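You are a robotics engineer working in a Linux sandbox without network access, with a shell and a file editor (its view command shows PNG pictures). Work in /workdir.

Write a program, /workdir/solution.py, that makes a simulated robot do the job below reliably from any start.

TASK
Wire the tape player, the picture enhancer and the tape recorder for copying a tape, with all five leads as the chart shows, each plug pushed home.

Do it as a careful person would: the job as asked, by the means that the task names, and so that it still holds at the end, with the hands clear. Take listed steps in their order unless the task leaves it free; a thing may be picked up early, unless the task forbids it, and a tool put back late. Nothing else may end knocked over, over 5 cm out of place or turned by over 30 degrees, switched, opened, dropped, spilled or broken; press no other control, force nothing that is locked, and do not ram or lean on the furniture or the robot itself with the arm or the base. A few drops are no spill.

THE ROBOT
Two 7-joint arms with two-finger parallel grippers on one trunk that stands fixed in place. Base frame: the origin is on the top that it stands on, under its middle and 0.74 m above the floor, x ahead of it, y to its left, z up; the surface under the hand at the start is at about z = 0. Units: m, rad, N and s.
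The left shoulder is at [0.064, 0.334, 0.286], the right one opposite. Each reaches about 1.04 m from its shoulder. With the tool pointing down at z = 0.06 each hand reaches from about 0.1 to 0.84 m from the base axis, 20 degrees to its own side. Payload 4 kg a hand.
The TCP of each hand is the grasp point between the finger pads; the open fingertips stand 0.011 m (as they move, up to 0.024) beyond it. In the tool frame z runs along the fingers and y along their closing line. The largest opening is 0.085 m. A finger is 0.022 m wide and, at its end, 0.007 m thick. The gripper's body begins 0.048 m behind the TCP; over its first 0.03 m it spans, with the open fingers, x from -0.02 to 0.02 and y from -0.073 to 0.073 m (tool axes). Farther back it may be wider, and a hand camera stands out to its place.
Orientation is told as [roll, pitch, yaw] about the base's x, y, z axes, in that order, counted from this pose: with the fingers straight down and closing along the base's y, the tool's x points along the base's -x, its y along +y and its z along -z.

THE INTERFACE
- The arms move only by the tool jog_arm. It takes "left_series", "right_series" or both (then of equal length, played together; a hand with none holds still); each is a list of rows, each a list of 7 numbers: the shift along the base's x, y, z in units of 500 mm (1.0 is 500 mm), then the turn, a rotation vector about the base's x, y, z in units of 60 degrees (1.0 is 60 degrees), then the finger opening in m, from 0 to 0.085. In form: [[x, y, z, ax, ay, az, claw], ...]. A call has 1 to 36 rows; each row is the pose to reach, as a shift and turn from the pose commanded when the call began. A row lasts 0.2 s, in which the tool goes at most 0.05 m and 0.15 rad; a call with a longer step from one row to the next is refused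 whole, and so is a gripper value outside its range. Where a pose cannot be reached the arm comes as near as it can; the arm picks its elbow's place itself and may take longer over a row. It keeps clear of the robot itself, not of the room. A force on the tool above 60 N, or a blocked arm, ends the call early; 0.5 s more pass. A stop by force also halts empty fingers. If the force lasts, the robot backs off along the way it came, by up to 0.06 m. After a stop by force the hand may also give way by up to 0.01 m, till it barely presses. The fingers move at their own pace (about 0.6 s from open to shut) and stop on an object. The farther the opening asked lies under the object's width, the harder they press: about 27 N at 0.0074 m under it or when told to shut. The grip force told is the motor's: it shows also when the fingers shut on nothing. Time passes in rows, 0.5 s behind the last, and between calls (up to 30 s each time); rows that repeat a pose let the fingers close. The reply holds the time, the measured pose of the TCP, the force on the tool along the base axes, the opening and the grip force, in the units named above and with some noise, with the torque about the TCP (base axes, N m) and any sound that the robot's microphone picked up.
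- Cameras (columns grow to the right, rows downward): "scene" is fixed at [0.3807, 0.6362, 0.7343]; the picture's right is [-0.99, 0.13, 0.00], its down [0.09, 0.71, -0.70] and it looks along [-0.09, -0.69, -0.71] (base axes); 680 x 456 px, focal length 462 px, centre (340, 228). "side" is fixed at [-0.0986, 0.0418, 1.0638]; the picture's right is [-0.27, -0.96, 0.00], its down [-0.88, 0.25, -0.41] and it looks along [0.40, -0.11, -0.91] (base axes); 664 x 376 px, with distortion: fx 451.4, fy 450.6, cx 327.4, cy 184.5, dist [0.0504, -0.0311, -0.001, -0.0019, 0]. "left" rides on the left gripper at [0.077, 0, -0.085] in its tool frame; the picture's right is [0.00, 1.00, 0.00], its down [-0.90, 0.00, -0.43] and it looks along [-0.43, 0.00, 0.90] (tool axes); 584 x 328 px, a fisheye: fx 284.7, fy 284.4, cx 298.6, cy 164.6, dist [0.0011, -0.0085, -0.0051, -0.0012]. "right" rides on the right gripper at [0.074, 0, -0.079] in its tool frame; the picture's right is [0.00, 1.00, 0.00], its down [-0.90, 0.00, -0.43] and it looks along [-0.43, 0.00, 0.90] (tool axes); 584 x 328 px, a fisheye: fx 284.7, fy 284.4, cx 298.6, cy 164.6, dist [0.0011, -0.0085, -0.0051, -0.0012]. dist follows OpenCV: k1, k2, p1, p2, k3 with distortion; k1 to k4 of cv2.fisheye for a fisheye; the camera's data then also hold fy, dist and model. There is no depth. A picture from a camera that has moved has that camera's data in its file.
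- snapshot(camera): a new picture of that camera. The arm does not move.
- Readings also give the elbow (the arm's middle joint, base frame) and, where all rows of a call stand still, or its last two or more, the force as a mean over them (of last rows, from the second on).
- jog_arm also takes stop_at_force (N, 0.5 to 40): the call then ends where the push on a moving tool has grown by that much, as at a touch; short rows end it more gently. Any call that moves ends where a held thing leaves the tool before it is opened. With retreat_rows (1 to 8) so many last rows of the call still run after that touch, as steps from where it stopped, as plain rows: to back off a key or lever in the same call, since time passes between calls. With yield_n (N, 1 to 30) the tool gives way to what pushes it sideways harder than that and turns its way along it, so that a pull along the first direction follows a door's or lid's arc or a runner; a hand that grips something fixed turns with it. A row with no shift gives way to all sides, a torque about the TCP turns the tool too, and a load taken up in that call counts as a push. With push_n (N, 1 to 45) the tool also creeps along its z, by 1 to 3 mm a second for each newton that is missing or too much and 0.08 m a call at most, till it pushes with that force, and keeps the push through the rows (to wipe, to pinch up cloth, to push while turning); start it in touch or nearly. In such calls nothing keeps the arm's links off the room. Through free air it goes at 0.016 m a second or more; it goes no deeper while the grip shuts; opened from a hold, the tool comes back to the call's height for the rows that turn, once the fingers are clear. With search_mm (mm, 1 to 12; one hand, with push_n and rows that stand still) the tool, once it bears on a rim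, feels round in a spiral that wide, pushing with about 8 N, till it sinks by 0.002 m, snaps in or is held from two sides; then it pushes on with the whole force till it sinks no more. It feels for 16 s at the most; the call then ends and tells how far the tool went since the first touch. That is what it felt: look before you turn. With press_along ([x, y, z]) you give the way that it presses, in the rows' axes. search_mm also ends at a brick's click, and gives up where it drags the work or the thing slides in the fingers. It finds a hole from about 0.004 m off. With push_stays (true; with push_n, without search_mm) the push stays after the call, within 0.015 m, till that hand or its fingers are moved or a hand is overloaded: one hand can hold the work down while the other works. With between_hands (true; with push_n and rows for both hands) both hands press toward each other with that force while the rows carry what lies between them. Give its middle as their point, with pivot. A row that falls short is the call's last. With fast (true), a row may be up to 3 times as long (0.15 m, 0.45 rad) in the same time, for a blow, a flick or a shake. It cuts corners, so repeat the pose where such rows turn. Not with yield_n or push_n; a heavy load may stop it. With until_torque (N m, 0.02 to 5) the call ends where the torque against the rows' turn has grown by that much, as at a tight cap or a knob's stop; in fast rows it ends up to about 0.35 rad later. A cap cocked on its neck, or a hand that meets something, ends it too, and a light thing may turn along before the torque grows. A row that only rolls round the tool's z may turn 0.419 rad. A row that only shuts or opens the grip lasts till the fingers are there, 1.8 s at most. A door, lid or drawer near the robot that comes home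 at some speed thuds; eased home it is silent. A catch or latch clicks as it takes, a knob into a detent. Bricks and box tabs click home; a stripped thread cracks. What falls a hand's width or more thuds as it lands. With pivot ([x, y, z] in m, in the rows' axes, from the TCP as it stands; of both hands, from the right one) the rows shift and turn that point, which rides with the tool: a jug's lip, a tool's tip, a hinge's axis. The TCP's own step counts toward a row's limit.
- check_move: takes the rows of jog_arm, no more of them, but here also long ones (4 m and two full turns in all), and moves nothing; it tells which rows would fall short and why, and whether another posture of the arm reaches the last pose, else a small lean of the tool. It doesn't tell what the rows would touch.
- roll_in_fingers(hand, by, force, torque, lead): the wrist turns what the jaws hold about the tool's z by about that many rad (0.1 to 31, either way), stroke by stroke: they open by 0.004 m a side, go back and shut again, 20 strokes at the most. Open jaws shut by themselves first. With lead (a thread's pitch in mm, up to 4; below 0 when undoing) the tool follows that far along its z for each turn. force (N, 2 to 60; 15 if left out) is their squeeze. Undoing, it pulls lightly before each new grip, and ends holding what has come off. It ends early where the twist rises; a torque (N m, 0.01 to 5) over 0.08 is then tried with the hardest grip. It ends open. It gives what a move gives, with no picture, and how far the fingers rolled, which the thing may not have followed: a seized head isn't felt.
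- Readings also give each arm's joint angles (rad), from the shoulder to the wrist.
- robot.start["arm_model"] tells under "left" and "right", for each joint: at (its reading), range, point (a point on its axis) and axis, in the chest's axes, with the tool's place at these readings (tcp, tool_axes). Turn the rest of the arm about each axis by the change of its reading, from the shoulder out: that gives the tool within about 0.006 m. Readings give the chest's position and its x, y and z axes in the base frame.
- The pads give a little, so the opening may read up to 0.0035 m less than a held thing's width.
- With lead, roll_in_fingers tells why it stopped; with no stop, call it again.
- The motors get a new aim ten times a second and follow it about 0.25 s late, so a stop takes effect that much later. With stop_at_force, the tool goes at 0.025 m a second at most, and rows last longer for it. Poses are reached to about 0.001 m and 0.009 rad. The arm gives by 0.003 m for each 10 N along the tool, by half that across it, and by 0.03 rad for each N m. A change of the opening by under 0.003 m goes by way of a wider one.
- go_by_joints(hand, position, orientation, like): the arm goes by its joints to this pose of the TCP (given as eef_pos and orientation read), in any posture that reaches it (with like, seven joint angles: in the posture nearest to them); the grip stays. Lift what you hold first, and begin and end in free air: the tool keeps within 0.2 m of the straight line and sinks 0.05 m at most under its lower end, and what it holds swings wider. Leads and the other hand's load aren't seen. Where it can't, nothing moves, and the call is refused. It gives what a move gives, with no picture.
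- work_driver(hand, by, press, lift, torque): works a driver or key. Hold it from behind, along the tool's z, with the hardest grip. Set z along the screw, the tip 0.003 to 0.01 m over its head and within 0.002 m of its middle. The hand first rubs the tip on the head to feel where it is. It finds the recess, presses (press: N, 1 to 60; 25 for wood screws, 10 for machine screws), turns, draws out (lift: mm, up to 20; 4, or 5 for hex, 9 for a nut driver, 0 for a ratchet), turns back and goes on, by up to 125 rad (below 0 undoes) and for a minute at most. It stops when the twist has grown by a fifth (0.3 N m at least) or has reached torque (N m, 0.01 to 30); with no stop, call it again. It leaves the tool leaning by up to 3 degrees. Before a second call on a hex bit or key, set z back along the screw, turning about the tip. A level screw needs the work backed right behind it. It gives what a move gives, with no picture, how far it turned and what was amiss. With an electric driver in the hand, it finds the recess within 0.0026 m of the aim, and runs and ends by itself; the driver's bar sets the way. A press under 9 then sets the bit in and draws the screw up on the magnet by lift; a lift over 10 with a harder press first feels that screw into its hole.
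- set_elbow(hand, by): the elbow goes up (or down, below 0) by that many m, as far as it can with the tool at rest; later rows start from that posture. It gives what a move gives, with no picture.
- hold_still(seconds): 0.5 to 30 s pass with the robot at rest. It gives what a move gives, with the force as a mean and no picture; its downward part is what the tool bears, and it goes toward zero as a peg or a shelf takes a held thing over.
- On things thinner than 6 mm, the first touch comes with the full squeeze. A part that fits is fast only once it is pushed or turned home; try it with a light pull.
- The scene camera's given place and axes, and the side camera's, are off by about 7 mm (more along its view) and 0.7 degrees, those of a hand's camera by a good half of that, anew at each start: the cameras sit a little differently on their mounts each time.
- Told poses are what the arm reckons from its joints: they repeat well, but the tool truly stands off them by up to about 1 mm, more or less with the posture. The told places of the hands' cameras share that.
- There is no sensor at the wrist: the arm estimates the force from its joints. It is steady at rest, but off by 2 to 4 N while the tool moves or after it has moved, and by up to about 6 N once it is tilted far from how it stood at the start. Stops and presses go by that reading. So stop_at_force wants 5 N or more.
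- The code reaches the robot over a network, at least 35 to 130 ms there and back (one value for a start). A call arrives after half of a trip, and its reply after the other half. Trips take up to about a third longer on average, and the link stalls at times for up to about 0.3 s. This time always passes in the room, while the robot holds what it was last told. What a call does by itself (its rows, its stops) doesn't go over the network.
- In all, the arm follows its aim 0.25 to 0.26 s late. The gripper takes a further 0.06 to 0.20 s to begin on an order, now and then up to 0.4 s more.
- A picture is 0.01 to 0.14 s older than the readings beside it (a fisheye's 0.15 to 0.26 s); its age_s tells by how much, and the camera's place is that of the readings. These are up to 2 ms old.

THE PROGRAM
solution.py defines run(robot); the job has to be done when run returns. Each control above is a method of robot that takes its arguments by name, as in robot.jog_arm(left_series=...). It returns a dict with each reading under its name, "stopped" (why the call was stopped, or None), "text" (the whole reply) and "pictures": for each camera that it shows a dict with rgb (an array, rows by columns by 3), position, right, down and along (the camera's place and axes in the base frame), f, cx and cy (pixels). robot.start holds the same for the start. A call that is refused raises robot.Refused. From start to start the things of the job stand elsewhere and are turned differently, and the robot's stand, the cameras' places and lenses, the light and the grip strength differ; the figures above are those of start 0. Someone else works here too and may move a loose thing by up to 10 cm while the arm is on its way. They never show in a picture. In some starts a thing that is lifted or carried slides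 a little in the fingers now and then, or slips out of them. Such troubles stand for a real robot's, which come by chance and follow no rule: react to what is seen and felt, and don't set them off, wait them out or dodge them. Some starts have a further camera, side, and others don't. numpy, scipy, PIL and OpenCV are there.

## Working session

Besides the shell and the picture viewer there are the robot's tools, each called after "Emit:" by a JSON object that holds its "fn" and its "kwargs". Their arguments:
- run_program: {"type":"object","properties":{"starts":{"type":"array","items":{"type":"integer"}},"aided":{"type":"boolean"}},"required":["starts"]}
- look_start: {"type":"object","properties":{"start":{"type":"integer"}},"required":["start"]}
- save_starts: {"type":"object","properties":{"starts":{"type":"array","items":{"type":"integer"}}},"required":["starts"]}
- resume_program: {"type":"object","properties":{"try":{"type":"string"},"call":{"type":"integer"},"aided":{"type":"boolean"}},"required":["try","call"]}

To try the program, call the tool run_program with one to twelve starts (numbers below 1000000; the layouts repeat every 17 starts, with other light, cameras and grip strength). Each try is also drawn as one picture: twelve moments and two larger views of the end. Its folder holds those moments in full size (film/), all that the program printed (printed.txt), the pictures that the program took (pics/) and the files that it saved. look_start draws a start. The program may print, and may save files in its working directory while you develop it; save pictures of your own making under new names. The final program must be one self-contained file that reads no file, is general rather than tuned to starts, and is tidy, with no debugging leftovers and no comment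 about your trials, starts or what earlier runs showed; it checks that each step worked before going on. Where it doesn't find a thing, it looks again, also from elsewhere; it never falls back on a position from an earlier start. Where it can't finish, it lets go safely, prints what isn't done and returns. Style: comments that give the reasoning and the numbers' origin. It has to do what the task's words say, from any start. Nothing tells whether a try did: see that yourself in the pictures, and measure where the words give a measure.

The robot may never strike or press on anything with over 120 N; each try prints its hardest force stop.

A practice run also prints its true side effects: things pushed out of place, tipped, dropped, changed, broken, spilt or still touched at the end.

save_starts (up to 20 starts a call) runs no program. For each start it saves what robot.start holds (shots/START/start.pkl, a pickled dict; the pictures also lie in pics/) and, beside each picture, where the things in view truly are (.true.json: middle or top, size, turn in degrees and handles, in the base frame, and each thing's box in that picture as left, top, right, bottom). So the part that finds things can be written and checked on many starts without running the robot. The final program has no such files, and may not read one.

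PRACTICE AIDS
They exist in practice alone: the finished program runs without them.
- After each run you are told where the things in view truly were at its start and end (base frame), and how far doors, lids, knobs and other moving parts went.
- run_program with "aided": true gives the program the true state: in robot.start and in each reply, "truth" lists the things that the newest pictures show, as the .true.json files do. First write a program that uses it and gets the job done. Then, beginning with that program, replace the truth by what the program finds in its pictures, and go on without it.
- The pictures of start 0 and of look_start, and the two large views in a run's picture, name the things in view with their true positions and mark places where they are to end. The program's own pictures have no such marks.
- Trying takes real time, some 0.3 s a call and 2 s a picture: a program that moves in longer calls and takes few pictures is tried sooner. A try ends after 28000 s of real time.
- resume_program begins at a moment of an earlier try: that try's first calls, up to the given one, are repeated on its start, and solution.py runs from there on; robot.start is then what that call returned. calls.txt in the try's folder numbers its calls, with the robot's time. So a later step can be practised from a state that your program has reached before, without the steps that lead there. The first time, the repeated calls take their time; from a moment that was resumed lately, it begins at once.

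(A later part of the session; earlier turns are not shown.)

```bash
cd /workdir && cat src/70_plan.py
```

```text
# ---------------------------------------------------------------------------------------------
# Planning a carry
# ---------------------------------------------------------------------------------------------
# A plug lies flat and has to go in upright. So the fingers shut across it with the hand leaning
# back over the cable; a quarter turn forward then stands it on its pin, with the hand still
# above the device. What is held has a frame: x along the lead toward the pin, z toward the hand.
# Choices are ranked by costs, scaled so that 1 is a marked drawback.

GRIP_STATION = 0.0195   # behind the barrel's face; the pads then clear the device by 4 mm
HOVER = 0.012           # of the pin's tip over the device
LEAST_CLEARANCE = 0.003


def hold(lean, depth, reverse=False):
    """The tool's pose in the frame of what it holds. It leans toward the cable by `lean`, and
    the pads' lowest corner reaches `depth` past the lead's axis. The camera is on the pin's
    side unless `reverse`."""
    sin, cos = np.sin(abs(lean)), np.cos(lean)
    # The pads touch the lead from `first` to `last`, counted from that corner.
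    first = -depth * sin / cos
    last = min(depth * cos / max(sin, 1e-6), 2 * PAD_HALF * cos + (depth - 2 * PAD_HALF * sin) * sin / cos)
    last = depth * cos / sin if depth < 2 * PAD_HALF * sin else last
    way = 1 if lean >= 0 else -1
    x, z = np.array([cos, 0, way * sin]), np.array([way * sin, 0, -cos])
    tcp = np.array([-way * (first + last) / 2, 0, -depth]) + way * PAD_HALF * x - PAD_END * z
    return aligned(tcp, -x if reverse else x, z)


@dataclass(eq=False)
class Grasp:
    frame: np.ndarray     # of the lead, once the shutting fingers have turned it straight
    hold: np.ndarray
    station: float        # how far along the lead from the barrel's face
    gap: float            # of the fingers as they come down
    kind: tuple           # grasps of a kind are alike for the arm
    cost: float

    @property
    def tool(self):
        return self.frame @ self.hold

    @property
    def width(self):
        return 2 * (BARREL_RADIUS if self.station < BARREL_LENGTH else CABLE_RADIUS)


@dataclass(eq=False)
class Carry:
    grasp: Grasp
    end: np.ndarray       # the frame that the lead is brought to
    cost: float
    way_in: list = None   # the tool's poses: aloft, just over the lead, and at it
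    way: list = None      # ... from the lift to just over the end
    way_out: list = None  # ... and from the end back aloft
    hand: str = None
    posture: np.ndarray = None

    @property
    def path(self):
        return steps_through(self.way_in + self.way + self.way_out)


@dataclass
class Brace:
    hand: str
    way_in: list          # the tool's poses: aloft, before the device, and at it
    aloft: np.ndarray     # the arm's postures at the first of them
    posture: np.ndarray   # ... and at the last


class Planner:
    """Finds the ways in which one plug, as just seen, can be carried."""

    def __init__(self, body, plug, cable, ground, whim):
        self.body, self.room = body, body.room
        self.plug, self.cable, self.ground = plug, cable, ground
        self.whim = whim   # a random part of the costs, so that a failure is not just repeated

    def grasps(self, stations, leans, skews, reversals):
        """The grasps that have room, the best of each kind. Skewed ones fit in nearer to a
        device; the flat pads turn the light plug straight as they shut."""
        found = []
        for (station, point, along), roll in itertools.product(stations, np.radians(np.arange(-150, 181, 30))):
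            radius = BARREL_RADIUS if station <= PLUG_LENGTH else CABLE_RADIUS
            frame = aligned(point, along, EZ + 0.001 * EX) @ pose(0, turn(roll * EX))
            raised = self.room.work(point) - radius
            if roll and raised < 0.003:
                continue
            # The deeper the hold, the less an error of the height matters.
            depths = {radius - 0.0004: 0.0} if raised < 0.001 else {0.006: 0.3, 0.008: 0.0, 0.0095: -0.2}
            for lean, skew, reverse, depth in itertools.product(np.radians(leans), np.radians(skews), reversals, depths):
                gap = round(2 * radius + 0.010 + 0.022 * abs(np.sin(skew)), 3)
                found.append(Grasp(frame @ pose(0, turn(skew * EZ)), hold(lean, depth, reverse), station, gap,
                                   (round(station / 0.05), roll, lean, skew, reverse),
                                   4 * skew ** 2 + depths[depth] + 0.6 * (radius < BARREL_RADIUS) + 8 * station))
        for gap, width in {(g.gap, g.width) for g in found}:
            group = [g for g in found if (g.gap, g.width) == (gap, width)]
            tools, balls = np.array([g.tool for g in group]), hand_balls(gap)
            clear, arch = self.body.clearance(tools, balls)
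            tips = np.concatenate([b[b[:, 2] > -0.005] for b in (balls, hand_balls(width))])
            pinch = (self.ground.distance(carried(tools, tips[:, :3])) - tips[:, 3]).min(1)
            costs = (0.6 * ramp(clear, 0.005, LEAST_CLEARANCE) + 25 * arch + 60 * self.push(tools, balls)
                     + 0.5 * ramp(pinch, 0.005, 0) + 4 * ramp(pinch, 0, -0.003))
            for grasp, cost, fits in zip(group, costs, clear > LEAST_CLEARANCE):
                grasp.cost += cost + self.whim * self.body.random.random() if fits else np.inf
        best = {g.kind: g for g in sorted(found, key=lambda g: -g.cost) if np.isfinite(g.cost)}
        return sorted(best.values(), key=lambda g: g.cost)

    def cable_stations(self):
        """Places to take the cable. Where it is low the fingers go right down to the surface,
        since its height is known less well than that."""
        stations = []
        for i in range(2, len(self.cable) - 2, 2):
            point, along = self.cable[i].copy(), self.cable[i - 2] - self.cable[i + 2]
            if point[2] < self.room.support(point) + 0.012:
                point[2], along[2] = self.room.support(point) + CABLE_RADIUS, 0
            stations.append((PLUG_LENGTH + i * CABLE_STEP, point, unit(along)))
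        return stations

    def ends(self, socket, held):
        """The frames in which a plug that is held so can stand in the socket, and their costs."""
        foot, partner = self.room.socket(socket), PARTNER[socket]
        first = partner not in self.room.seated
        # The cable bends away from the hand. It should bend toward the lead's other socket,
        # and also toward the front while the other plug still lies there.
        best_side = heading(unit(foot - self.room.socket(partner)) - 0.5 * first * self.room.front(socket))
        sides = np.arange(0, 2 * np.pi, np.pi / 12)
        ends = np.array([aligned(foot + GRIP_STATION * EZ, -EZ, side) for side in level(sides)])
        clear, arch = self.body.clearance(ends @ held, hand_balls(READY_GAP))
        # From a hand that is low the camera doesn't see the ring.
        costs = (25 * arch + 0.3 * ramp(clear, 0.008, 0.004) + 0.7 * (0.85 - held[0, 2])
                 + (0.5 if first else 0.15) * wrap(sides - best_side) ** 2
                 + self.whim * self.body.random.random(len(sides)))
        return ends[clear > 0.004], costs[clear > 0.004]

    def seating(self, socket, limit=3.5):
        """The best carry that ends in the socket, or None."""
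        plug = self.plug
        grasps = self.grasps([(GRIP_STATION, plug.point(GRIP_STATION), plug.axis)],
                             (58, 50, 42, 32, 22, 12), (0, -12, 12, -24, 24), (False,))
        carries = [Carry(grasp, end, grasp.cost + cost) for grasp in grasps[:30]
                   for end, cost in zip(*self.ends(socket, grasp.hold)) if grasp.cost + cost < limit + self.whim]
        # Coming from the front, the plug passes no standing ones, and keeps its mate off the devices.
        over = (PIN_LENGTH[plug.colour] + HOVER) * EZ
        before = (0.05 if PARTNER[socket] in self.room.seated else 0.09) * self.room.front(socket)
        return self.best(carries, lambda carry, arm: self.lift(carry, arm, over + before, over))

    def pressing(self, socket):
        """The best way to a hold on a plug that stands in the socket, or None."""
        carries = []
        for lean in np.radians((55, 35)):
            held = hold(lean, BARREL_RADIUS + 0.002)
            for side, (end, cost) in enumerate(zip(*self.ends(socket, held))):
                grasp = Grasp(shifted(end, 0.005 * EZ), held, GRIP_STATION, READY_GAP, (lean, side), 0)
                carries.append(Carry(grasp, end, cost))
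        return self.best(carries, lambda carry, arm: replace(carry, way=[]))

    def shifting(self, socket):
        """The best carry to a place from which the plug can be seated, or None. For this the
        hand may lean any way, and take the cable where the plug is hemmed in."""
        plug = self.plug
        stations = [(behind, plug.point(behind), plug.axis) for behind in (0.013, 0.007, GRIP_STATION)]
        stations += self.cable_stations()
        grasps = self.grasps(stations, (0, -25, 25, -50, 50), (0, -25, 25), (False, True))[:60]
        for centre, axis, pull in self.resting_places(socket) if grasps else []:
            laid = Plug(plug.colour, centre, axis)
            # Let go, a plug swings round by up to 20 degrees toward where its cable pulls.
            sprung = Plug(plug.colour, centre, unit(axis + 0.4 * unit(pull)))
            if not all(Planner(self.body, p, p.tail, self.ground, 0).seating(socket, limit)
                       for p, limit in ((laid, 2.0), (sprung, 2.6))):
                continue
            carries = [Carry(g, aligned(laid.point(g.station) + self.rest_height(g) * EZ, axis, EZ), g.cost)
                       for g in grasps]
            # A plug that hangs from the fingers is set down first, and its cable laid behind it.
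            carry = self.best(carries, lambda c, arm: self.lift(
                c, arm, (0.025 + c.grasp.station) * EZ + 0.5 * (c.grasp.station - 0.013) * axis, 0.02 * EZ))
            if carry:
                return carry
        return None

    @staticmethod
    def rest_height(grasp):
        """How far above a lying plug's axis this hold ends, with the fingertips just clear."""
        corners = outward(grasp.hold, [(PAD_HALF, 0, PAD_END), (-PAD_HALF, 0, PAD_END)])
        return max(0, -corners[:, 2].min() - BARREL_RADIUS) + 0.001

    def resting_places(self, socket):
        """Free, flat places with room for the hand, that the cable can reach:
        (centre, axis, the way from the cable's far part to there)."""
        plug, room, partner = self.plug, self.room, PARTNER[socket]
        spots = self.ground.points[::9, ::9].reshape(-1, 3) + (BARREL_RADIUS - CABLE_RADIUS) * EZ
        spots = spots[(self.ground.freedom(spots) > 0.015) & (norm(spots - plug.centre) > 0.01)]
        axes = np.tile(level(np.arange(0, 2 * np.pi, np.pi / 8)), (len(spots), 1))
        centres = np.repeat(spots, 16, 0)
        tails, on_table = centres - 0.025 * axes, centres[:, 2] < 0.02
        if partner in room.seated:
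            # The arch takes up about 0.09 m of the cable, and the way down to the table more.
            anchor, reach = room.socket(partner), CABLE_LENGTH[plug.colour] - np.where(on_table, 0.125, 0.09)
        else:
            anchor, reach = self.cable[-1] + 0.1 * unit(self.cable[-1] - plug.centre), 1.0
        pull = (tails - anchor) * [1, 1, 0]
        free = np.minimum.reduce([self.ground.freedom(centres + ahead * axes) for ahead in (0.012, -0.005, -0.02)])
        columns = np.minimum.reduce([norm(centres - foot) for foot in room.columns])
        frames = np.tile(np.eye(4), (len(axes), 1, 1))
        frames[:, :3, 0], frames[:, :3, 1], frames[:, :3, 3] = axes, np.cross(EZ, axes), centres - 0.0065 * axes
        costs = (4 * norm(centres - plug.centre) + 0.3 * (1 - axes @ plug.axis) + 2 * (1 - (axes * unit(pull)).sum(1))
                 + ramp(free, 0.032, 0.018) + 1.5 * ramp(columns, 0.24, 0.12) + 2 * ramp(room.furniture(centres), 0.17, 0.06)
                 + ramp(norm(pull), 0.14, 0.07) + (2.0 if plug.colour == "white" else 0.3) * ~on_table
                 + self.whim * self.body.random.random(len(axes)))
        order = np.argsort(costs)
        order = order[((free > 0.016) & (norm(pull) < reach))[order]][:1200]
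        if not len(order):
            return
        costs[order] += np.min([self.drawback(socket, frames[order], lean) for lean in np.radians((55, 40, 25))], 0)
        for _ in range(8):
            best = order[costs[order].argmin()]
            yield centres[best], axes[best], pull[best]
            costs += 10 * (norm(centres - centres[best]) + 0.08 * norm(axes - axes[best]) < 0.06)

    def drawback(self, socket, frames, lean):
        """A quick estimate of what it costs to seat plugs that lie in these frames."""
        body, held = self.body, hold(lean, BARREL_RADIUS)
        ends, end_costs = self.ends(socket, held)
        # The plug may settle a little off, so the hand needs its room with some to spare.
        tools = frames @ hold(lean, -0.01)
        clear, arch = body.clearance(tools, hand_balls(READY_GAP + 0.02))
        reach = np.full(len(frames), 9.0)
        for hand, arm in body.arms.items() if len(ends) else []:
            index, q = arm.postures(ends @ held)
            wrists, span = arm.wrist(tools), arm.span(tools)
            free = np.minimum(norm((wrists - body.arms[OTHER[hand]].points[0])[:, :2]) - 0.07, self.room.furniture(wrists))
            reach = np.minimum(reach, end_costs[index[body.spare(hand, q, PARKED) > 0.005]].min(initial=9)
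                               + 3 * (ramp(span, 0.33, 0.28) + ramp(span, 0.66, 0.72) + ramp(free, 0.12, 0.07)))
        return 3 * ramp(clear, 0.018, 0) + 25 * arch + reach

    def swinging(self, socket):
        """The best carry that swings the cable of a seated plug, and with it the free one, out
        onto the open table; or None. It is let go in the air, once the free plug has touched down."""
        room, foot = self.room, self.room.socket(socket)
        grasps = self.grasps(self.cable_stations()[:10], (0, -25, 25, -50, 50), (0,), (False, True))
        ways, carries = level(np.arange(0, 2 * np.pi, np.pi / 12)), []
        for grasp in grasps[:40]:
            length = PLUG_LENGTH + len(self.cable) * CABLE_STEP - grasp.station
            rest = max(CABLE_LENGTH[self.plug.colour] - length, 0) + PLUG_LENGTH
            height = np.clip(0.5 * rest, 0.03, 0.1)
            # The bend over the seated plug takes up about 0.06 m.
            reach = np.sqrt(max((length - 0.06) ** 2 - (foot[2] + PLUG_LENGTH - height) ** 2, 0.005))
            places = foot * [1, 1, 0] + reach * ways
            landings = places + 0.05 * ways
            free = np.minimum.reduce([room.furniture(landings) - 0.06]
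                                     + [norm(landings - column) - 0.12 for column in room.columns]
                                     + [device.distance(landings) for device in room.devices.values()])
            for way, place, cost in zip(ways, places, 4 * ramp(free, 0.12, 0.03)):
                spin = wrap(heading(way) - heading(grasp.frame[:3, 3] - foot))
                axes, along = turn(spin * EZ) @ grasp.frame[:3, :3], unit(way - 0.7 * EZ)
                tip = Rotation.align_vectors([along], [axes[:, 0]])[0]
                if cost < 3:
                    carries.append(Carry(grasp, pose(place + height * EZ, tip.as_matrix() @ axes),
                                         grasp.cost + cost + 0.4 * abs(spin) + 0.4 * tip.magnitude()))
        return self.best(carries, lambda carry, arm: self.lift(carry, arm, 0.06 * EZ, 0.02 * EZ))

    def pinned(self):
        """The device under which the cable runs on from where it was last seen, and the place
        where it goes under; or None."""
        cable = np.r_[self.plug.point([0, 0.02]), self.cable]
        onward = unit((cable[-1] - cable[-10:][0]) * [1, 1, 0])
        for point in np.r_[self.cable, cable[-1] + np.outer(np.arange(0, 0.08, CABLE_STEP), onward)]:
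            for device in self.room.devices.values():
                if point[2] < 0.015 and device.distance(point) < 0.004:
                    return device, point * [1, 1, 0]
        return None

    def freeing(self, device, entry):
        """For a cable that a device stands on: the brace with which one hand holds the device back,
        and the carry by which the other peels the cable out to the front; or None. Unheld, the
        device would ride along on the cable."""
        side = np.sign(inward(device.frame, self.plug.centre)[1] - inward(device.frame, entry)[1])
        front, aside = -device.frame[:3, 0], side * device.frame[:3, 1]
        edge = entry + (device.size[0] / 2 + inward(device.frame, entry)[0]) * front
        stations = [(behind, self.plug.point(behind), self.plug.axis) for behind in (0.013, 0.007)]
        carries = []
        for grasp in self.grasps(stations + self.cable_stations(), (0, -25, 25), (0,), (False, True))[:24]:
            start = grasp.frame[:3, 3] + 0.005 * EZ   # just over the other cables
            for angle, draw in itertools.product(np.radians((5, 20, 40)), (0.16, 0.12, 0.08)):
                way = np.cos(angle) * front + np.sin(angle) * aside
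                goal = edge + (norm((start - edge)[:2]) + draw) * way + start[2] * EZ
                spin = wrap(heading(way) - heading(grasp.frame[:3, 0])) * EZ
                frames = [pose(start + share * (goal - start), turn(turned * spin) @ grasp.frame[:3, :3])
                          for share, turned in ((0, 0), (0.2, 0.3), (0.4, 0.7), (0.7, 1), (1, 1))]
                tools = [frame @ grasp.hold for frame in frames]
                if self.body.clearance(steps_through(tools, 0.01), hand_balls(grasp.width))[0].min() > LEAST_CLEARANCE:
                    carries.append(Carry(grasp, frames[-1], grasp.cost + angle - 10 * draw, way=tools))
        for brace in self.braces(device, edge, aside):
            carry = self.best(carries, lambda carry, arm: carry, {OTHER[brace.hand]: brace.posture})
            if carry:
                return brace, carry
        return None

    def braces(self, device, edge, aside):
        """Ways to set shut fingertips against the device's front, the nearest to the place `edge`
        first. The hand leans away from the side that is pulled to."""
        body, front, half, balls = self.body, -device.frame[:3, 0], device.size / 2, hand_balls(0.0)
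        hands = sorted(HANDS, key=lambda hand: body.arms[hand].points[0] @ aside)
        for hand, inboard, (lean, swing) in itertools.product(
                hands, (0.04, 0.07, 0.10), np.radians([(45, 60), (55, 75), (35, 75), (45, 35)])):
            across = np.clip(inward(device.frame, edge - inboard * aside)[1], 0.03 - half[1], half[1] - 0.03)
            back = np.cos(lean) * EZ + np.sin(lean) * (np.cos(swing) * front - np.sin(swing) * aside)
            spot = outward(device.frame, [-half[0], across, device.size[2] - 0.033])
            tool = aligned(spot + PAD_END * back, unit(EZ - back[2] * back), -back)
            gap = (device.distance(outward(tool, balls[:, :3])) - balls[:, 3]).min()
            near, tool = (shifted(tool, (off - gap) * front) for off in (0.012, -0.012))
            way_in = [body.aloft(near), near, tool]
            q = body.arms[hand].postures(way_in[:1])[1]
            spare = body.rehearse(hand, q, [steps_through(way_in)] * len(q), PARKED)
            if spare.max(initial=0) > 0.005:
                aloft = q[spare.argmax()]
                yield Brace(hand, way_in, aloft, body.arms[hand].follow(aloft[None], tool, 8)[0][0])

    def with_approach(self, carry):
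        """The carry with its ways in and out; None if there is no room for them."""
        body, grasp, last = self.body, carry.grasp, carry.end @ carry.grasp.hold
        near = shifted(grasp.tool, 0.025 * grasp.frame[:3, 2])
        way_in = [body.aloft(near), near, grasp.tool]
        tools, balls = steps_through(way_in, 0.008), hand_balls(grasp.gap)
        if body.clearance(tools, balls)[0].min() < LEAST_CLEARANCE:
            return None
        # Drawn well back along their length, the fingers slip out of any loop of the cable.
        for back in (0.08, 0.055, 0.03):
            off = shifted(last, 0.02 * carry.end[:3, 2] - back * last[:3, 2])
            way_out = [last, off, body.aloft(off)]
            hull = outward(off, np.r_[HAND_HULL[:, :3], [WRIST]])
            if (body.clearance(steps_through(way_out, 0.008), hand_balls(READY_GAP))[0].min() > LEAST_CLEARANCE
                    and (back < 0.04 or self.room.furniture(hull).min() > 0.085)):
                return replace(carry, way_in=way_in, way_out=way_out, cost=carry.cost + 20 * self.push(tools, balls).max())
        return None

    def push(self, tools, balls):
        """How far hands at these poses would push the plug's own cable aside."""
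        distance = cKDTree(self.cable).query(carried(tools, balls[:, :3]), distance_upper_bound=0.05)[0]
        return np.maximum(balls[:, 3] + CABLE_RADIUS - distance, 0).max(1)

    def lift(self, carry, arm, *stops):
        """The carry with its way through the air; None if there is no room for one.
        `stops` are the last two places that it passes, counted from its end."""
        grasp = carry.grasp
        # The lead is tipped the short way and turned about the upright, both at once.
        start, arrival = grasp.frame[:3, 3], carry.end[:3, 3] + stops[0]
        whole = Rotation.from_matrix(carry.end[:3, :3] @ grasp.frame[:3, :3].T)
        spin = wrap(2 * np.arctan2(*whole.as_quat()[2:])) * EZ
        tip = rotvec(turn(-spin) @ whole.as_matrix())
        ahead = np.array([min(grasp.station, GRIP_STATION) + a for a in (0.006, -0.007, -0.02)])
        held = np.c_[inward(grasp.hold, np.outer(ahead, EX)), [0.006] * 3]
        balls = np.r_[hand_balls(grasp.width), held]
        shares = np.linspace(0, 1, 7)
        for height in np.unique(np.maximum(max(start[2] + 0.025, arrival[2] - 0.02), [0, 0.10, 0.125, 0.16, 0.19])):
            a, b = np.r_[start[:2], height], np.r_[arrival[:2], max(height, arrival[2])]
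            frames = [pose(a + s * (b - a), turn(s * spin) @ turn(s * tip) @ grasp.frame[:3, :3]) for s in shares]
            way = [frame @ grasp.hold for frame in frames + [shifted(carry.end, stops[1])]]
            if arm.span(way).min() < 0.295:
                continue
            clear, arch = self.body.clearance(steps_through(way, 0.012, 0.08), balls)
            if clear.min() > 0.008:
                return replace(carry, way=way, cost=carry.cost + 10 * arch.max() + 5 * max(height - 0.125, 0))
        return None

    def best(self, carries, with_way, rivals=dict.fromkeys(HANDS, PARKED)):
        """Of the carries that an arm can make from end to end in one posture, the best.
        `rivals` names the hands to try, each with the posture of the other arm meanwhile."""
        body, postures, best = self.body, {}, None
        carries, approached = sorted(carries, key=lambda c: c.cost), functools.cache(self.with_approach)

        def ends(carry):
            return ((carry.grasp.kind, shifted(carry.grasp.tool, 0.05 * EZ)),
                    (tuple(np.round((carry.end @ carry.grasp.hold)[:3] * 25).ravel()), carry.end @ carry.grasp.hold))

        for first in range(0, len(carries), 16):
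            batch = carries[first:first + 16]
            if best and batch[0].cost > best.cost - 0.4:
                break
            for hand, rival in rivals.items():
                arm = body.arms[hand]
                new = {key: tool for carry in batch for key, tool in ends(carry) if (hand, key) not in postures}
                if new:
                    index, q = arm.postures(list(new.values()))
                    fits = body.spare(hand, q, rival) > -0.005
                    postures.update({(hand, key): q[fits & (index == i)] for i, key in enumerate(new)})
                laid_out = [with_way(approached(carry), arm) for carry in batch
                            if all(len(postures[hand, key]) for key, _ in ends(carry)) and approached(carry)]
                tries = [(carry, q) for carry in laid_out if carry for q in postures[hand, carry.grasp.kind]]
                if not tries:
                    continue
                paths = {carry: carry.path for carry in {carry for carry, _ in tries}}
                q, _ = arm.follow(np.array([q for _, q in tries]), np.array([c.way_in[0] for c, _ in tries]), 4)
                spares = body.rehearse(hand, q, [paths[carry] for carry, _ in tries], rival)
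                efforts = norm((q - body.joints(hand)) * JOINT_WEIGHT)
                for (carry, _), posture, spare, effort in zip(tries, q, spares, efforts):
                    cost = carry.cost + 0.08 * effort + 0.6 * ramp(spare, 0.025, 0)
                    if spare > 0 and (best is None or cost < best.cost):
                        best = replace(carry, cost=cost, hand=hand, posture=posture)
        return best
```

```bash
cd /workdir && cat src/60_body.py
```

```text
# ---------------------------------------------------------------------------------------------
# Moving without touching
# ---------------------------------------------------------------------------------------------

READY_GAP = 0.024      # empty hands stay nearly shut: so they are slim and hide little
JOINT_SLACK = 0.10     # rad; nearer to a joint's end the arm swings its elbow on its own
JOINT_WEIGHT = np.array([1.5, 2, 1.5, 1.5, 1, 1, 0.8])   # big joints swing more of the arm
PARKED = np.array([0, -0.2, 0, 0.8, 0, 1.85, 0])         # arm upright, hand 0.7 m high


class Setback(Exception):
    """A step did not work; the caller looks afresh and tries again."""


def joint_line(*corners):
    return np.concatenate([np.linspace(a, b, int(np.abs(b - a).max() / 0.04) + 2)
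                           for a, b in zip(corners, corners[1:])])


class Room:
    """What the arms must keep off."""

    def __init__(self, devices, columns):
        self.devices, self.columns = devices, columns
        # The table is square to the robot and stands in a corner, with the row of devices in
        # the middle of its 1.25 m width. The chart on its stand is right behind them.
        middle = np.mean([d.place[:2] for d in devices.values()], 0)
        self.wall = middle[1] - 0.60
        self.back = middle[0] + 0.20
        self.table = np.array([[0.0, self.wall], [self.back, middle[1] + 0.60]])
        self.seated = {}    # the sockets with a plug in them, and the way that its cable leans
        self.chart = np.array([middle[0] + 0.19, middle[1], 0.0])

    def furniture(self, points):
        """Distance from the walls (a lamp hangs high on the back one), the chart and the robot's
        own camera mast with its foot and head."""
        return np.minimum.reduce([
            points[..., 1] - self.wall, self.back - 0.15 * ramp(points[..., 2], 0.55, 0.75) - points[..., 0],
            box_distance(points - self.chart, (0.06, 0.25, 0.38)),
            box_distance(points - [-0.025, 0, 0], (0.10, 0.045, 0.115)),
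            segment_distance(points, (-0.01, 0, 0.11), (-0.17, 0, 0.73)) - 0.025,
            norm(points - [-0.14, 0, 0.83]) - 0.10])

    def socket(self, socket):
        return self.devices[socket[0]].socket(socket[1])

    def front(self, socket):
        return -self.devices[socket[0]].frame[:3, 0]

    def support(self, points):
        """The height of the table or device top that lies under each point."""
        return np.maximum.reduce([d.size[2] * d.covers(points) for d in self.devices.values()])

    def hides(self, eye, points):
        """Whether a device stands between the eye and each point."""
        hidden = np.zeros(np.shape(points)[:-1], bool)
        for device, share in itertools.product(self.devices.values(), (0.5, 1)):
            way = (share * device.size[2] - points[..., 2]) / (eye[2] - points[..., 2])
            hidden |= (way > 0) & device.covers(points + way[..., None] * (eye - points))
        return hidden

    def in_sight(self, eye, point):
        """Whether a plug at the point shows whole from the eye."""
        return self.work(point + np.outer(np.linspace(0.15, 1, 30), eye - point)).min() > 0.008

    def behind_seated_plug(self, eye, point, colour):
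        return any(segment_distance(self.socket(socket) + np.outer([0.005, 0.015, 0.025], EZ), eye, point).min() < 0.009
                   for socket in CHART[colour] if socket in self.seated)

    def arches(self, points):
        """Distance from where the cables of seated plugs are likely to be. A cable rises about
        0.065 m over its plug before it bends down; between two plugs, a short one stands as an
        arch and a long one sags."""
        curves = [np.full((4, 3), -1.0)]
        for colour, pair in CHART.items():
            tails = [self.socket(s) + PLUG_LENGTH * EZ for s in pair if s in self.seated]
            for tail, way in zip(tails, (self.seated[s] for s in pair if s in self.seated)):
                curves.append(tail + np.outer([0, 0.085, 0.085, 0], EZ) + np.outer([0, 0, 0.06, 0.08], way))
            if len(tails) == 2:
                rise = (0.17 if CABLE_LENGTH[colour] < 0.4 else 0.02) * EZ
                curves.append([tails[0], tails[0] + rise, tails[1] + rise, tails[1]])
        t = np.linspace(0, 1, 24)[:, None]
        bezier = [1, 3, 3, 1] * t ** np.arange(4) * (1 - t) ** np.arange(4)[::-1]
        return cKDTree((bezier @ np.array(curves)).reshape(-1, 3)).query(points, distance_upper_bound=0.1)[0].clip(0, 0.1)

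    def canopy(self, points):
        """Distance from all the room that those cables may take up, whichever way they lean."""
        distance = np.ones(np.shape(points)[:-1])
        for colour, pair in CHART.items():
            tails = [self.socket(s) + PLUG_LENGTH * EZ for s in pair if s in self.seated]
            if len(tails) == 2:
                height = 0.13 if CABLE_LENGTH[colour] < 0.4 else 0.09
                distance = np.minimum(distance, segment_distance(points, *tails) - height)
            elif tails:
                distance = np.minimum(distance, norm(points - tails[0] * [1, 1, 0]) - 0.2)
        return distance

    def work(self, points):
        """Distance from what the hands work close to: the table, the devices, the plugs that
        stand in them, and the columns on which the arms stand."""
        distances = [points[..., 2]] + [d.distance(points) for d in self.devices.values()]
        distances += [segment_distance(points, foot, foot + 0.16 * EZ) - 0.056 for foot in self.columns]
        for foot in map(self.socket, self.seated):
            distances.append(segment_distance(points, foot, foot + (PLUG_LENGTH - 0.004) * EZ) - BARREL_RADIUS)
        return np.minimum.reduce(distances)


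class Body:
    """The robot: its readings, its cameras, and moves that are checked before they are made."""

    def __init__(self, robot):
        self.robot, self.reading = robot, robot.start
        chest = pose(robot.start["chest position"], np.eye(3))   # the trunk is fixed and upright
        self.arms = {h: Arm(robot.start["arm_model"][h], chest) for h in HANDS}
        self.cameras = {h: Camera(h) for h in HANDS}
        self.opening = {h: READY_GAP for h in HANDS}
        self.first_views = [View(robot.start["pictures"][h], self.cameras[h], self.in_view(h)) for h in HANDS]
        self.told_mount = {h: np.linalg.inv(self.tool(h)) @ view.told
                           for h, view in zip(HANDS, self.first_views)}
        self.room = self.tracker = None
        self.snaps = self.pops = 0
        self.bracing = None   # the hand that holds a device in place
        self.random = np.random.default_rng(0)

    def call(self, control, **arguments):
        try:
            reply = getattr(self.robot, control)(**arguments)
        except self.robot.Refused as refusal:
            raise Setback(f"the robot refused: {refusal}")
        # A plug snaps as it comes home, and pops as it leaves its seat.
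        heard = " ".join(re.findall(r"heard:.*", reply["text"]))
        self.snaps, self.pops = self.snaps + heard.count("snap"), self.pops + heard.count("pop")
        return reply

    def tool(self, hand):
        axes = Rotation.from_euler("xyz", self.reading[hand + "_orientation"]).as_matrix()
        return pose(self.reading[hand + "_eef_pos"], axes @ FINGERS_DOWN)

    def joints(self, hand):
        return np.array(self.reading[hand + "_joint angles"])

    def gap(self, hand):
        return self.reading[hand + "_finger_gap"]

    def force(self, hand):
        return np.array(self.reading.get(hand + "_mean force", self.reading[hand + "_wrist_force"]))

    # Checks

    def shape(self, hand, q):
        """The whole arm as balls, the hand coarsely: centres for each posture, and radii."""
        arm = self.arms[hand]
        points, _, tool = arm.forward(q)
        return (np.concatenate([arm.link_centres(points), carried(tool, HAND_HULL[:, :3])], 1),
                np.r_[arm.radii, HAND_HULL[:, 3]])

    def spare(self, hand, q, other=None):
        """For each posture, the room that is left beyond a safe distance from the furniture,
        from the other arm (at posture `other`) and from the arm's own column; and the same for
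        the links above the hand from the table and the devices. Below 0 the posture won't do."""
        centres, radii = self.shape(hand, q)
        links, column = len(Arm.LINKS), Arm.COLUMN
        if other is None:
            other = self.joints(OTHER[hand])
        rival, _ = self.shape(OTHER[hand], other[None])
        moving, size = centres[:, column:], radii[column:]
        squares = (moving ** 2).sum(-1)[..., None] + (rival[0] ** 2).sum(-1) - 2 * moving @ rival[0].T
        between = np.sqrt(np.abs(squares)) - size[:, None] - radii
        own = (norm(centres[:, links - 2:, None] - centres[:, None, :column + 2])
               - radii[links - 2:, None] - radii[:column + 2])
        for distances in (between, own):   # near the columns, the hand's fine shape is checked
            distances[:, -len(HAND_HULL):, :3] += 0.03
        return np.minimum.reduce([
            (self.room.furniture(moving) - size).min(1) - 0.018,
            (self.room.work(centres[:, column:links]) - radii[column:links]).min(1) - 0.008,
            between.min((1, 2)) - 0.025, own.min((1, 2)) - 0.02,
            0.2 * (self.arms[hand].slack(q) - JOINT_SLACK)])

    def headroom(self, tools):
        """How much more than a safe height hands at these poses have over the work."""
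        centres = carried(tools, HAND_HULL[:, :3])
        return (np.minimum(self.room.work(centres) - 0.04, self.room.canopy(centres)) - HAND_HULL[:, 3]).min(-1)

    def aloft(self, tool):
        """The pose straight above this one that has a safe height."""
        raised = [shifted(tool, rise * EZ) for rise in np.arange(0.03, 0.28, 0.02)]
        return raised[np.argmax(np.r_[self.headroom(raised)[:-1] > 0, True])]

    def spare_aloft(self, hand, q, other=None):
        return np.minimum(self.spare(hand, q, other), self.headroom(self.arms[hand].forward(q)[2]))

    def clearance(self, tools, balls):
        """For hands at these poses, with their fine shape: the least distance from the work,
        and how deep they reach into the arches. The fingertips may come down onto a surface,
        so they count as 4 mm higher than they are."""
        centres = carried(tools, balls[:, :3])
        centres[..., 2] += 0.004 * (balls[:, 2] > 0.005)
        return ((self.room.work(centres) - balls[:, 3]).min(-1),
                np.maximum(balls[:, 3] + 0.005 - self.room.arches(centres), 0).max(-1))

    def rehearse(self, hand, q, paths, other=None):
        """Follows each path of poses from its posture: the least room to spare on it."""
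        least = np.full(len(q), np.inf)
        q, alive = q.copy(), np.arange(len(q))
        for k in range(max(map(len, paths), default=0)):
            alive = np.array([i for i in alive if k < len(paths[i]) and least[i] > -0.03], int)
            if not len(alive):
                break
            q[alive], left = self.arms[hand].follow(q[alive], np.array([paths[i][k] for i in alive]), 2)
            spare = np.where(left < 0.003, self.spare(hand, q[alive], other), -1)
            least[alive] = np.minimum(least[alive], spare)
        return least

    # Moves

    def jog(self, hand, path, **options):
        """Plays the poses as rows. They are told from the measured pose, so that the arm's
        small standing error is taken out as well."""
        here = self.tool(hand)
        for first in range(0, len(path), 36):
            part = path[first:first + 36]
            rows = [[*(p[:3, 3] - here[:3, 3]) / 0.5,
                     *rotvec(p[:3, :3] @ here[:3, :3].T) / np.radians(60), self.opening[hand]]
                    for p in part]
            self.reading = self.call("jog_arm", **{hand + "_series": np.array(rows).tolist()}, **options)
            if self.reading["stopped"]:
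                break
            here = part[-1]
        return self.reading["stopped"]

    def move(self, hand, *poses, step=0.045, **options):
        """Goes through the poses on straight lines; ends at rest, ready for a picture."""
        path = steps_through([self.tool(hand), *poses], step)
        q = self.joints(hand)[None]
        # Plans keep the safe distances; the real arm may use up a part of them.
        if self.rehearse(hand, q, [path])[0] < min(self.spare(hand, q)[0] - 0.003, -0.012):
            raise Setback("the arm has no room for that move")
        stopped = self.jog(hand, path + path[-1:], **options)
        if not options and (stopped or np.abs(self.tool(hand) - path[-1]).max() > 0.03):
            raise Setback(f"the {hand} arm did not get there ({stopped})")
        return stopped

    def grip(self, hand, opening):
        self.opening[hand] = opening
        self.jog(hand, [self.tool(hand)] * 2)

    def clear_way(self, hand, line):
        """Whether the arm stays in free air on this close-set line of postures. An end that is
        itself near to something may be left or reached, no more."""
        spare = self.spare_aloft(hand, line)
        gone = np.r_[0, np.cumsum(np.abs(np.diff(line, axis=0)).max(1))]
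        allowed = np.minimum(min(0, spare[0]) * ramp(gone, 0.64, 0.32),
                             min(0, spare[-1]) * ramp(gone[-1] - gone, 0.64, 0.32))
        return (spare >= allowed - 0.003).all()

    def route(self, hand, goals):
        """Postures that lead on clear straight lines of the joints to one of the goals, the
        earlier the better."""
        arm, first = self.arms[hand], self.joints(hand)

        def clear(*corners):
            return self.clear_way(hand, joint_line(first, *corners))

        def raised(q):
            return arm.follow(q[None], shifted(arm.forward(q[None])[2][0], 0.12 * EZ), 4)[0][0]

        for goal in goals:
            if clear(goal):
                return [goal]
        for goal in goals:
            a, b = raised(first), raised(goal)
            for vias in ([a], [b], [a, b]):
                if clear(*vias, goal):
                    return vias + [goal]
        for goal in goals[:3]:
            a, b = raised(first), raised(goal)
            vias = (a + (b - a) * self.random.uniform(0.2, 0.8, (1500, 1))
                    + self.random.normal(size=(1500, 7)) * self.random.uniform(0.1, 0.8, (1500, 1)))
            vias = vias[self.spare_aloft(hand, vias) > 0.01]
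            effort = norm((vias - a) * JOINT_WEIGHT) + norm((vias - b) * JOINT_WEIGHT)
            for via in vias[np.argsort(effort)[:600:3]]:
                for corners in ([via], [a, via, b]):
                    if clear(*corners, goal):
                        return corners + [goal]
        return None

    def reach(self, hand, *goals):
        """Goes to one of these postures; the other arm makes way if it has to."""
        free = [goal for goal in goals if self.spare(hand, goal[None])[0] > -0.002]
        route = self.route(hand, free)
        if route is None or len(route) > 1:
            self.park(OTHER[hand])
            route = self.route(hand, goals)
        if route is None:
            raise Setback(f"no clear way for the {hand} arm")
        self.travel(hand, route)

    def travel(self, hand, route):
        """Takes the empty hand along a route. Rows are twice as fast as go_by_joints, but leave
        the elbow to the arm: they serve for as long as it goes a clear way, as foreseen."""
        arm = self.arms[hand]
        goal, line = route[-1], joint_line(self.joints(hand), *route)
        tools = arm.forward(line)[2]
        swings = norm(rotvec(tools[1:, :3, :3] @ tools[:-1, :3, :3].transpose(0, 2, 1)))
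        rows = np.r_[0, np.cumsum(np.maximum.reduce([norm(np.diff(tools[:, :3, 3], axis=0)) / 0.046,
                                                     np.abs(np.diff(line, axis=0)).max(1) / 0.18,
                                                     swings / 0.135]))]
        marks = np.linspace(0, rows[-1], int(rows[-1]) + 2)[1:]
        path = list(arm.forward(np.array([np.interp(marks, rows, joint) for joint in line.T]).T)[2])
        foreseen = [self.joints(hand)]
        for tool in path:
            foreseen.append(arm.follow(foreseen[-1][None], tool, 3)[0][0])
        if np.abs(np.diff(foreseen, axis=0)).max() < 0.3 and self.clear_way(hand, joint_line(*foreseen, goal)):
            for part in np.array_split(np.arange(len(path)), len(path) // 20 + 1):
                if self.jog(hand, steps_through([self.tool(hand)] + [path[i] for i in part])):
                    raise Setback(f"the {hand} arm was stopped ({self.reading['stopped']})")
                if np.abs(self.joints(hand) - foreseen[part[-1] + 1]).max() > 0.2:
                    break
            if (np.abs(self.joints(hand) - goal).max() < 0.6
                    and np.abs(self.tool(hand) - path[-1]).max() < 0.03):
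                return
            route = self.route(hand, [goal])
        self.go_by_joints(hand, route)

    def go_by_joints(self, hand, route):
        while route:
            line = np.linspace(self.joints(hand), route[0], 13)
            tools = self.arms[hand].forward(line)[2]
            way = tools[:, :3, 3]
            # Beyond its bounds the robot would take a way of its own, unchecked here.
            if (segment_distance(way, way[0], way[-1]).max() > 0.12
                    or way[:, 2].min() < min(way[0, 2], way[-1, 2]) - 0.035):
                route.insert(0, line[6])
                continue
            target = route.pop(0)
            angles = Rotation.from_matrix(tools[-1, :3, :3] @ FINGERS_DOWN).as_euler("xyz")
            self.reading = self.call("go_by_joints", hand=hand, position=way[-1].tolist(),
                                     orientation=angles.tolist(), like=target.tolist())
            if self.reading["stopped"] or np.abs(self.joints(hand) - target).max() > 0.4:
                raise Setback(f"the {hand} arm did not get there ({self.reading['stopped']})")

    def in_view(self, hand):
        """The parts of the robot that may stand before this hand's camera, as balls."""
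        fingers = hand_balls(self.gap(hand))
        own, radii = self.shape(hand, self.joints(hand)[None])
        other, _ = self.shape(OTHER[hand], self.joints(OTHER[hand])[None])
        return np.r_[np.c_[outward(self.tool(hand), fingers[:, :3]), fingers[:, 3]],
                     np.c_[own[0], radii][:len(Arm.LINKS)], np.c_[other[0], radii]]

    def view(self, hand):
        picture = self.call("snapshot", camera=hand)["pictures"][hand]
        view = View(picture, self.cameras[hand], self.in_view(hand))
        if self.tracker:
            self.tracker.learn(view)
        return view

    def mount(self, hand):
        """The hand camera's pose in tool axes."""
        return self.told_mount[hand] @ self.cameras[hand].correction

    def park(self, hand):
        """Draws the arm up over its own column, where it is in nobody's way, if it can."""
        if hand != self.bracing and np.abs(self.joints(hand) - PARKED)[:6].max() > 0.1:
            goal = np.r_[PARKED[:6], np.clip(self.joints(hand)[6], -2, 2)]
            route = self.route(hand, [goal])
            if route and np.abs(self.tool(hand) - self.arms[hand].forward(goal[None])[2][0])[:3, 2:].max() > 0.03:
                self.travel(hand, route)

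    def look_at(self, hand, target, eyes, tops=level(np.arange(0, 2 * np.pi, np.pi / 6))):
        """A picture of the target from one of the places `eyes`, the one that is nearest for
        the arm; None if it reaches none. `tops` are the ways that the picture's top may point."""
        goals, arm, now = [], self.arms[hand], self.joints(hand)
        for eye, top in itertools.product(eyes, tops):
            along = unit(target - eye)
            right = unit(np.cross(along, top))
            # The fingers hide the picture's foot, so the target is put above its middle.
            axes = np.c_[right, np.cross(along, right), along] @ turn(-0.17 * EX)
            goals.append(pose(eye, axes) @ np.linalg.inv(self.mount(hand)))
        goals = [goal for goal, spare in zip(goals, self.headroom(np.reshape(goals, (-1, 4, 4)))) if spare > 0.003]
        if not goals:
            return None
        q, left = arm.follow(np.tile(now, (len(goals), 1)), np.array(goals), 14)
        q = q[(left < 1e-3) & (self.spare(hand, q, PARKED) > 0.01)]
        if len(q) < 3:
            q = np.r_[q, arm.postures(goals)[1]]
            q = q[self.spare(hand, q, PARKED) > 0.005]
        if not len(q):
            return None
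        self.reach(hand, *q[np.argsort(norm((q - now) * JOINT_WEIGHT))[:6]])
        self.jog(hand, [self.tool(hand)])   # a picture is up to 0.26 s old
        return self.view(hand)
```

```bash
cd /workdir && cat exp/dev.py exp/e7.py; cat pp.sh; cat exp/first.py
```

```text
# ======================= development harness (not part of the program) =======================
import pickle, time, traceback, builtins
np.set_printoptions(precision=4,suppress=True,linewidth=170)
LOG=None; SPY=None
def print(*a):
    builtins.print(*a,file=LOG,flush=True)
class Spy:
    def __init__(s,robot):
        s.r=robot; s.Refused=robot.Refused; s.start=dict(robot.start); s.n=0; s.last=s.start; s.f=open('log.pkl','wb'); s.verbose=False; s.tag=''; s.truth=[]; s.t0=time.time()
        pickle.dump(('start',0,{},s.start),s.f)
    def note(s,kind,**kw): pickle.dump(('note',s.n,kind,kw),s.f); s.f.flush()
    def __getattr__(s,name):
        def call(**kw):
            if time.time()-s.t0>LIMIT: raise TimeoutError()
            try: r=getattr(s.r,name)(**kw)
            except s.Refused: print(' REFUSED',name,{k:np.round(v,3) if isinstance(v,list) else v for k,v in kw.items()} if name!='jog_arm' else '',s.last['left_joint angles'],s.last['right_joint angles']); raise
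            s.n+=1
            if name=='snapshot':
                r['tag']=s.tag; s.truth=r.get('truth',[]); r['seated']=dict(s.job.room.seated) if s.job.room else {}
            elif name!='check_move':
                s.last=r
                h=kw.get('hand') or ('left' if 'left_series' in kw else 'right')
                extra=[l for l in r['text'].split('\n') if not any(k in l for k in ('chest','allow a turn','time:','left_','right_','so far'))]
                extra=[re.sub(r'stopped in row (\d+) .*the force on the tool changed by as much as was asked.*',r'TOUCH r\1',l) for l in extra]
                print('   ' if extra else '      ','#%d %.1f'%(s.n,r['time']),s.tag,name[:3],h,r[h+'_eef_pos'],'F',r.get(h+'_mean force',r[h+'_wrist_force']),'gap',r[h+'_finger_gap'],*extra)
            pickle.dump((name,s.n,kw,r if name=='snapshot' else {k:v for k,v in r.items() if k!='pictures'}),s.f); s.f.flush()
            return r
        return call
def desc(c): return 'none' if c is None else '%s roll %d lean %d skew %d rev %d st %.3f side %d to %s cost %.2f'%(c.hand,round(np.degrees(c.grasp.kind[1])),round(np.degrees(c.grasp.kind[2])),round(np.degrees(c.grasp.kind[3])),c.grasp.kind[4],c.grasp.station,round(np.degrees(heading(c.end[:3,2]+c.end[:3,0]))),c.end[:3,3].round(3),c.cost)
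def hook(cls,name,before=None,after=None):
    old=getattr(cls,name)
    def new(self,*a,**k):
        tag=SPY.tag; SPY.tag=name
        try:
            if before: before(self,*a,**k)
            r=old(self,*a,**k)
            if after: after(self,r,*a,**k)
            return r
        finally: SPY.tag=tag
    setattr(cls,name,new)
def found(job,r,socket):
    p=r[0]; T=[t for t in SPY.truth if t['name']==p.colour+' plug']; t=min(T,key=lambda t:norm(t['centre']-p.centre),default=None)
    print(' PLUG #%d'%SPY.n,p.centre,'head %d tilt %d match %.2f'%(np.degrees(heading(p.axis)),np.degrees(np.arcsin(p.axis[2])),p.match),*(['err',((p.centre-t['centre'])*1000).round(1),'yaw',t['yaw'],'tilt',t.get('tilt')] if t else []))
    SPY.note('plug',socket=socket,plug=vars(p),seated=dict(job.room.seated),tries=job.tries[socket])
for n in ('survey','close_views','review','get_ready','take','push_home','lay_back'): hook(Job,n)
hook(Job,'close_views',lambda j,g:(print('  guess #%d'%SPY.n,g.colour,g.centre,'head %d match %.2f'%(np.degrees(heading(g.axis)),g.match)),SPY.note('guess',plug=dict(vars(g)))))
hook(Job,'find_plug',None,found)
hook(Job,'advance',lambda j,s:print('== #%d t%.0f'%(SPY.n,SPY.last['time']),LEAD_OF[s],s,j.tries[s]))
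hook(Job,'carry_out',lambda j,c,p,s=None:print(' SEAT' if s else ' SHIFT',desc(c)))
hook(Job,'review',lambda j:print(' REVIEW #%d'%SPY.n,min(j.unsure)[0]),lambda j,r:print('  seated',len(j.room.seated),'snaps',j.body.snaps,'pops',j.body.pops))
hook(Job,'free',lambda j,p,b,c,l:print(' FREE',desc(c),'brace',b.way_in[2][:3,3]))
hook(Job,'follow_cable',lambda j,s:print(' FOLLOW #%d'%SPY.n,s),lambda j,r,s:(print('  cable',len(r.cable),r.cable[0]),SPY.note('cable',cable=r.cable,socket=s,seated=dict(j.room.seated))))
hook(Job,'press',lambda j,s:print(' PRESS #%d'%SPY.n,s))
hook(Job,'work',lambda j:setattr(SPY,'job',j))
real_run=run
def run(robot):
    global LOG,SPY
    LOG=open('log.txt','w'); SPY=Spy(robot)
    try: real_run(SPY)
    except Exception: print(traceback.format_exc()); builtins.print(traceback.format_exc()[-200:])
    builtins.print('seated',len(SPY.job.room.seated),'tries',list(SPY.job.tries.values()),'wall %.0f'%(time.time()-SPY.t0))

def peel(self,brace,carry):
    b=self.body; h=carry.hand; g=brace.hand; f0=b.force(h); g0=b.force(g); up=0
    inn=unit((brace.way_in[2]-brace.way_in[1])[:3,3])
    P=steps_through([b.tool(h)]+carry.way,0.005,0.05); prev=b.tool(h); calm=0; was=0
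    def dev():
        T=SPY.snapshot(camera='scene')['truth']; return [(t['name'][5:8],t['centre'],t['yaw'],t.get('tilt')) for t in T if t['name'].endswith('player' if h=='left' else 'recorder')]
    for i,p in enumerate(P):
        t=b.tool(h); b.jog(h,[pose(t[:3,3]+(p-prev)[:3,3],p[:3,:3]@prev[:3,:3].T@t[:3,:3])]); prev=p
        F=norm(b.force(h)-f0); o=''
        if i%8==0 or i==len(P)-1: o=dev()
        print('P',i,b.tool(h)[:2,3].round(3),'F %.0f'%F,(b.force(g)-g0).round(),b.gap(h),*o)
        while F>12 and up<20:
            up+=1; b.jog(g,[shifted(b.tool(g),0.001*EZ+(0.0015 if RAISE>20 else 0.0007)*inn)]); F=norm(b.force(h)-f0); print('P  up',up,'F %.0f'%F,(b.force(g)-g0).round(),*(dev() if up%4==0 else ''))
        was=max(was,F); calm=calm+1 if F<5 and was>11 else 0
        if F>17 or b.gap(h)<0.001 or calm>12: break
    print('P 99 F 0 [0 0 0]',*dev())
Job.peel=peel
def work(self):
    global RAISE
    SPY.job=self; self.find_devices(); room=self.room
    d=room.devices
    ref={0:(.41,-.34),13:(.49,-.273),3:(.50,-.29)}
    n=[k for k in range(17) if np.allclose(pickle.load(open(f'/workdir/shots/{k}/start.pkl','rb'))['pictures']['scene']['position'],SPY.start['pictures']['scene']['position'])]
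    RAISE=45 if n else 14
    T=SPY.start['truth']; col,end=None,None
    for aside in (-0.36, -0.15, 0.36, 0.15): self.survey(-0.17, aside, CHART)
    best=-1
    for c in ('white','green'):
        for p in self.sighted[c]:
            for nm in ('player','recorder'):
                l=inward(d[nm].frame,p.centre)
                if p.match>0.5 and p.centre[2]<0.02 and 0.13<l[1]*(1 if nm=='player' else -1)<0.3 and l[0]>best: best,col,end=l[0],c,nm
    if d['recorder'].place[0]<0.43: col,end='green','recorder'
    print('P lead',col,end,RAISE)
    self.unpin([s for s in CHART[col] if s[0]==end][0])
    self.survey(-0.17,0.3 if end=='player' else -0.3,[])
Job.work=work
r=$1; shift; for s in "$@"; do echo S$s; grep -E "^P lead|FREE|Setback|Stopped|Error" runs/${r}_start$s/log.txt | cut -c1-150; grep -E "^P [0-9 ]" runs/${r}_start$s/log.txt | python3 -c "
import sys,re
o=[]
for l in sys.stdin:
    f=re.search(r'F (\d+) \[(.*?)\]',l); g=[int(float(x)) for x in f[2].split()]
    o.append(('u' if ' up' in l else '')+'%s(%d,%d)'%(f[1],g[0],g[2]))
    m=re.search(r\"\('\w+', (.*)\)\",l)
    if m: o.append('<'+m[1].replace(' ','')+'>')
if o: print(*o)
"; done

def _first(job):
    n=[k for k in range(17) if np.allclose(pickle.load(open(f'/workdir/shots/{k}/start.pkl','rb'))['pictures']['scene']['position'],SPY.start['pictures']['scene']['position'])]
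    col='white' if n and n[0] in (13,16) else 'green'
    ORDER[:]=[s for s in ORDER if LEAD_OF[s]==col]
hook(Job,'work',_first)
```

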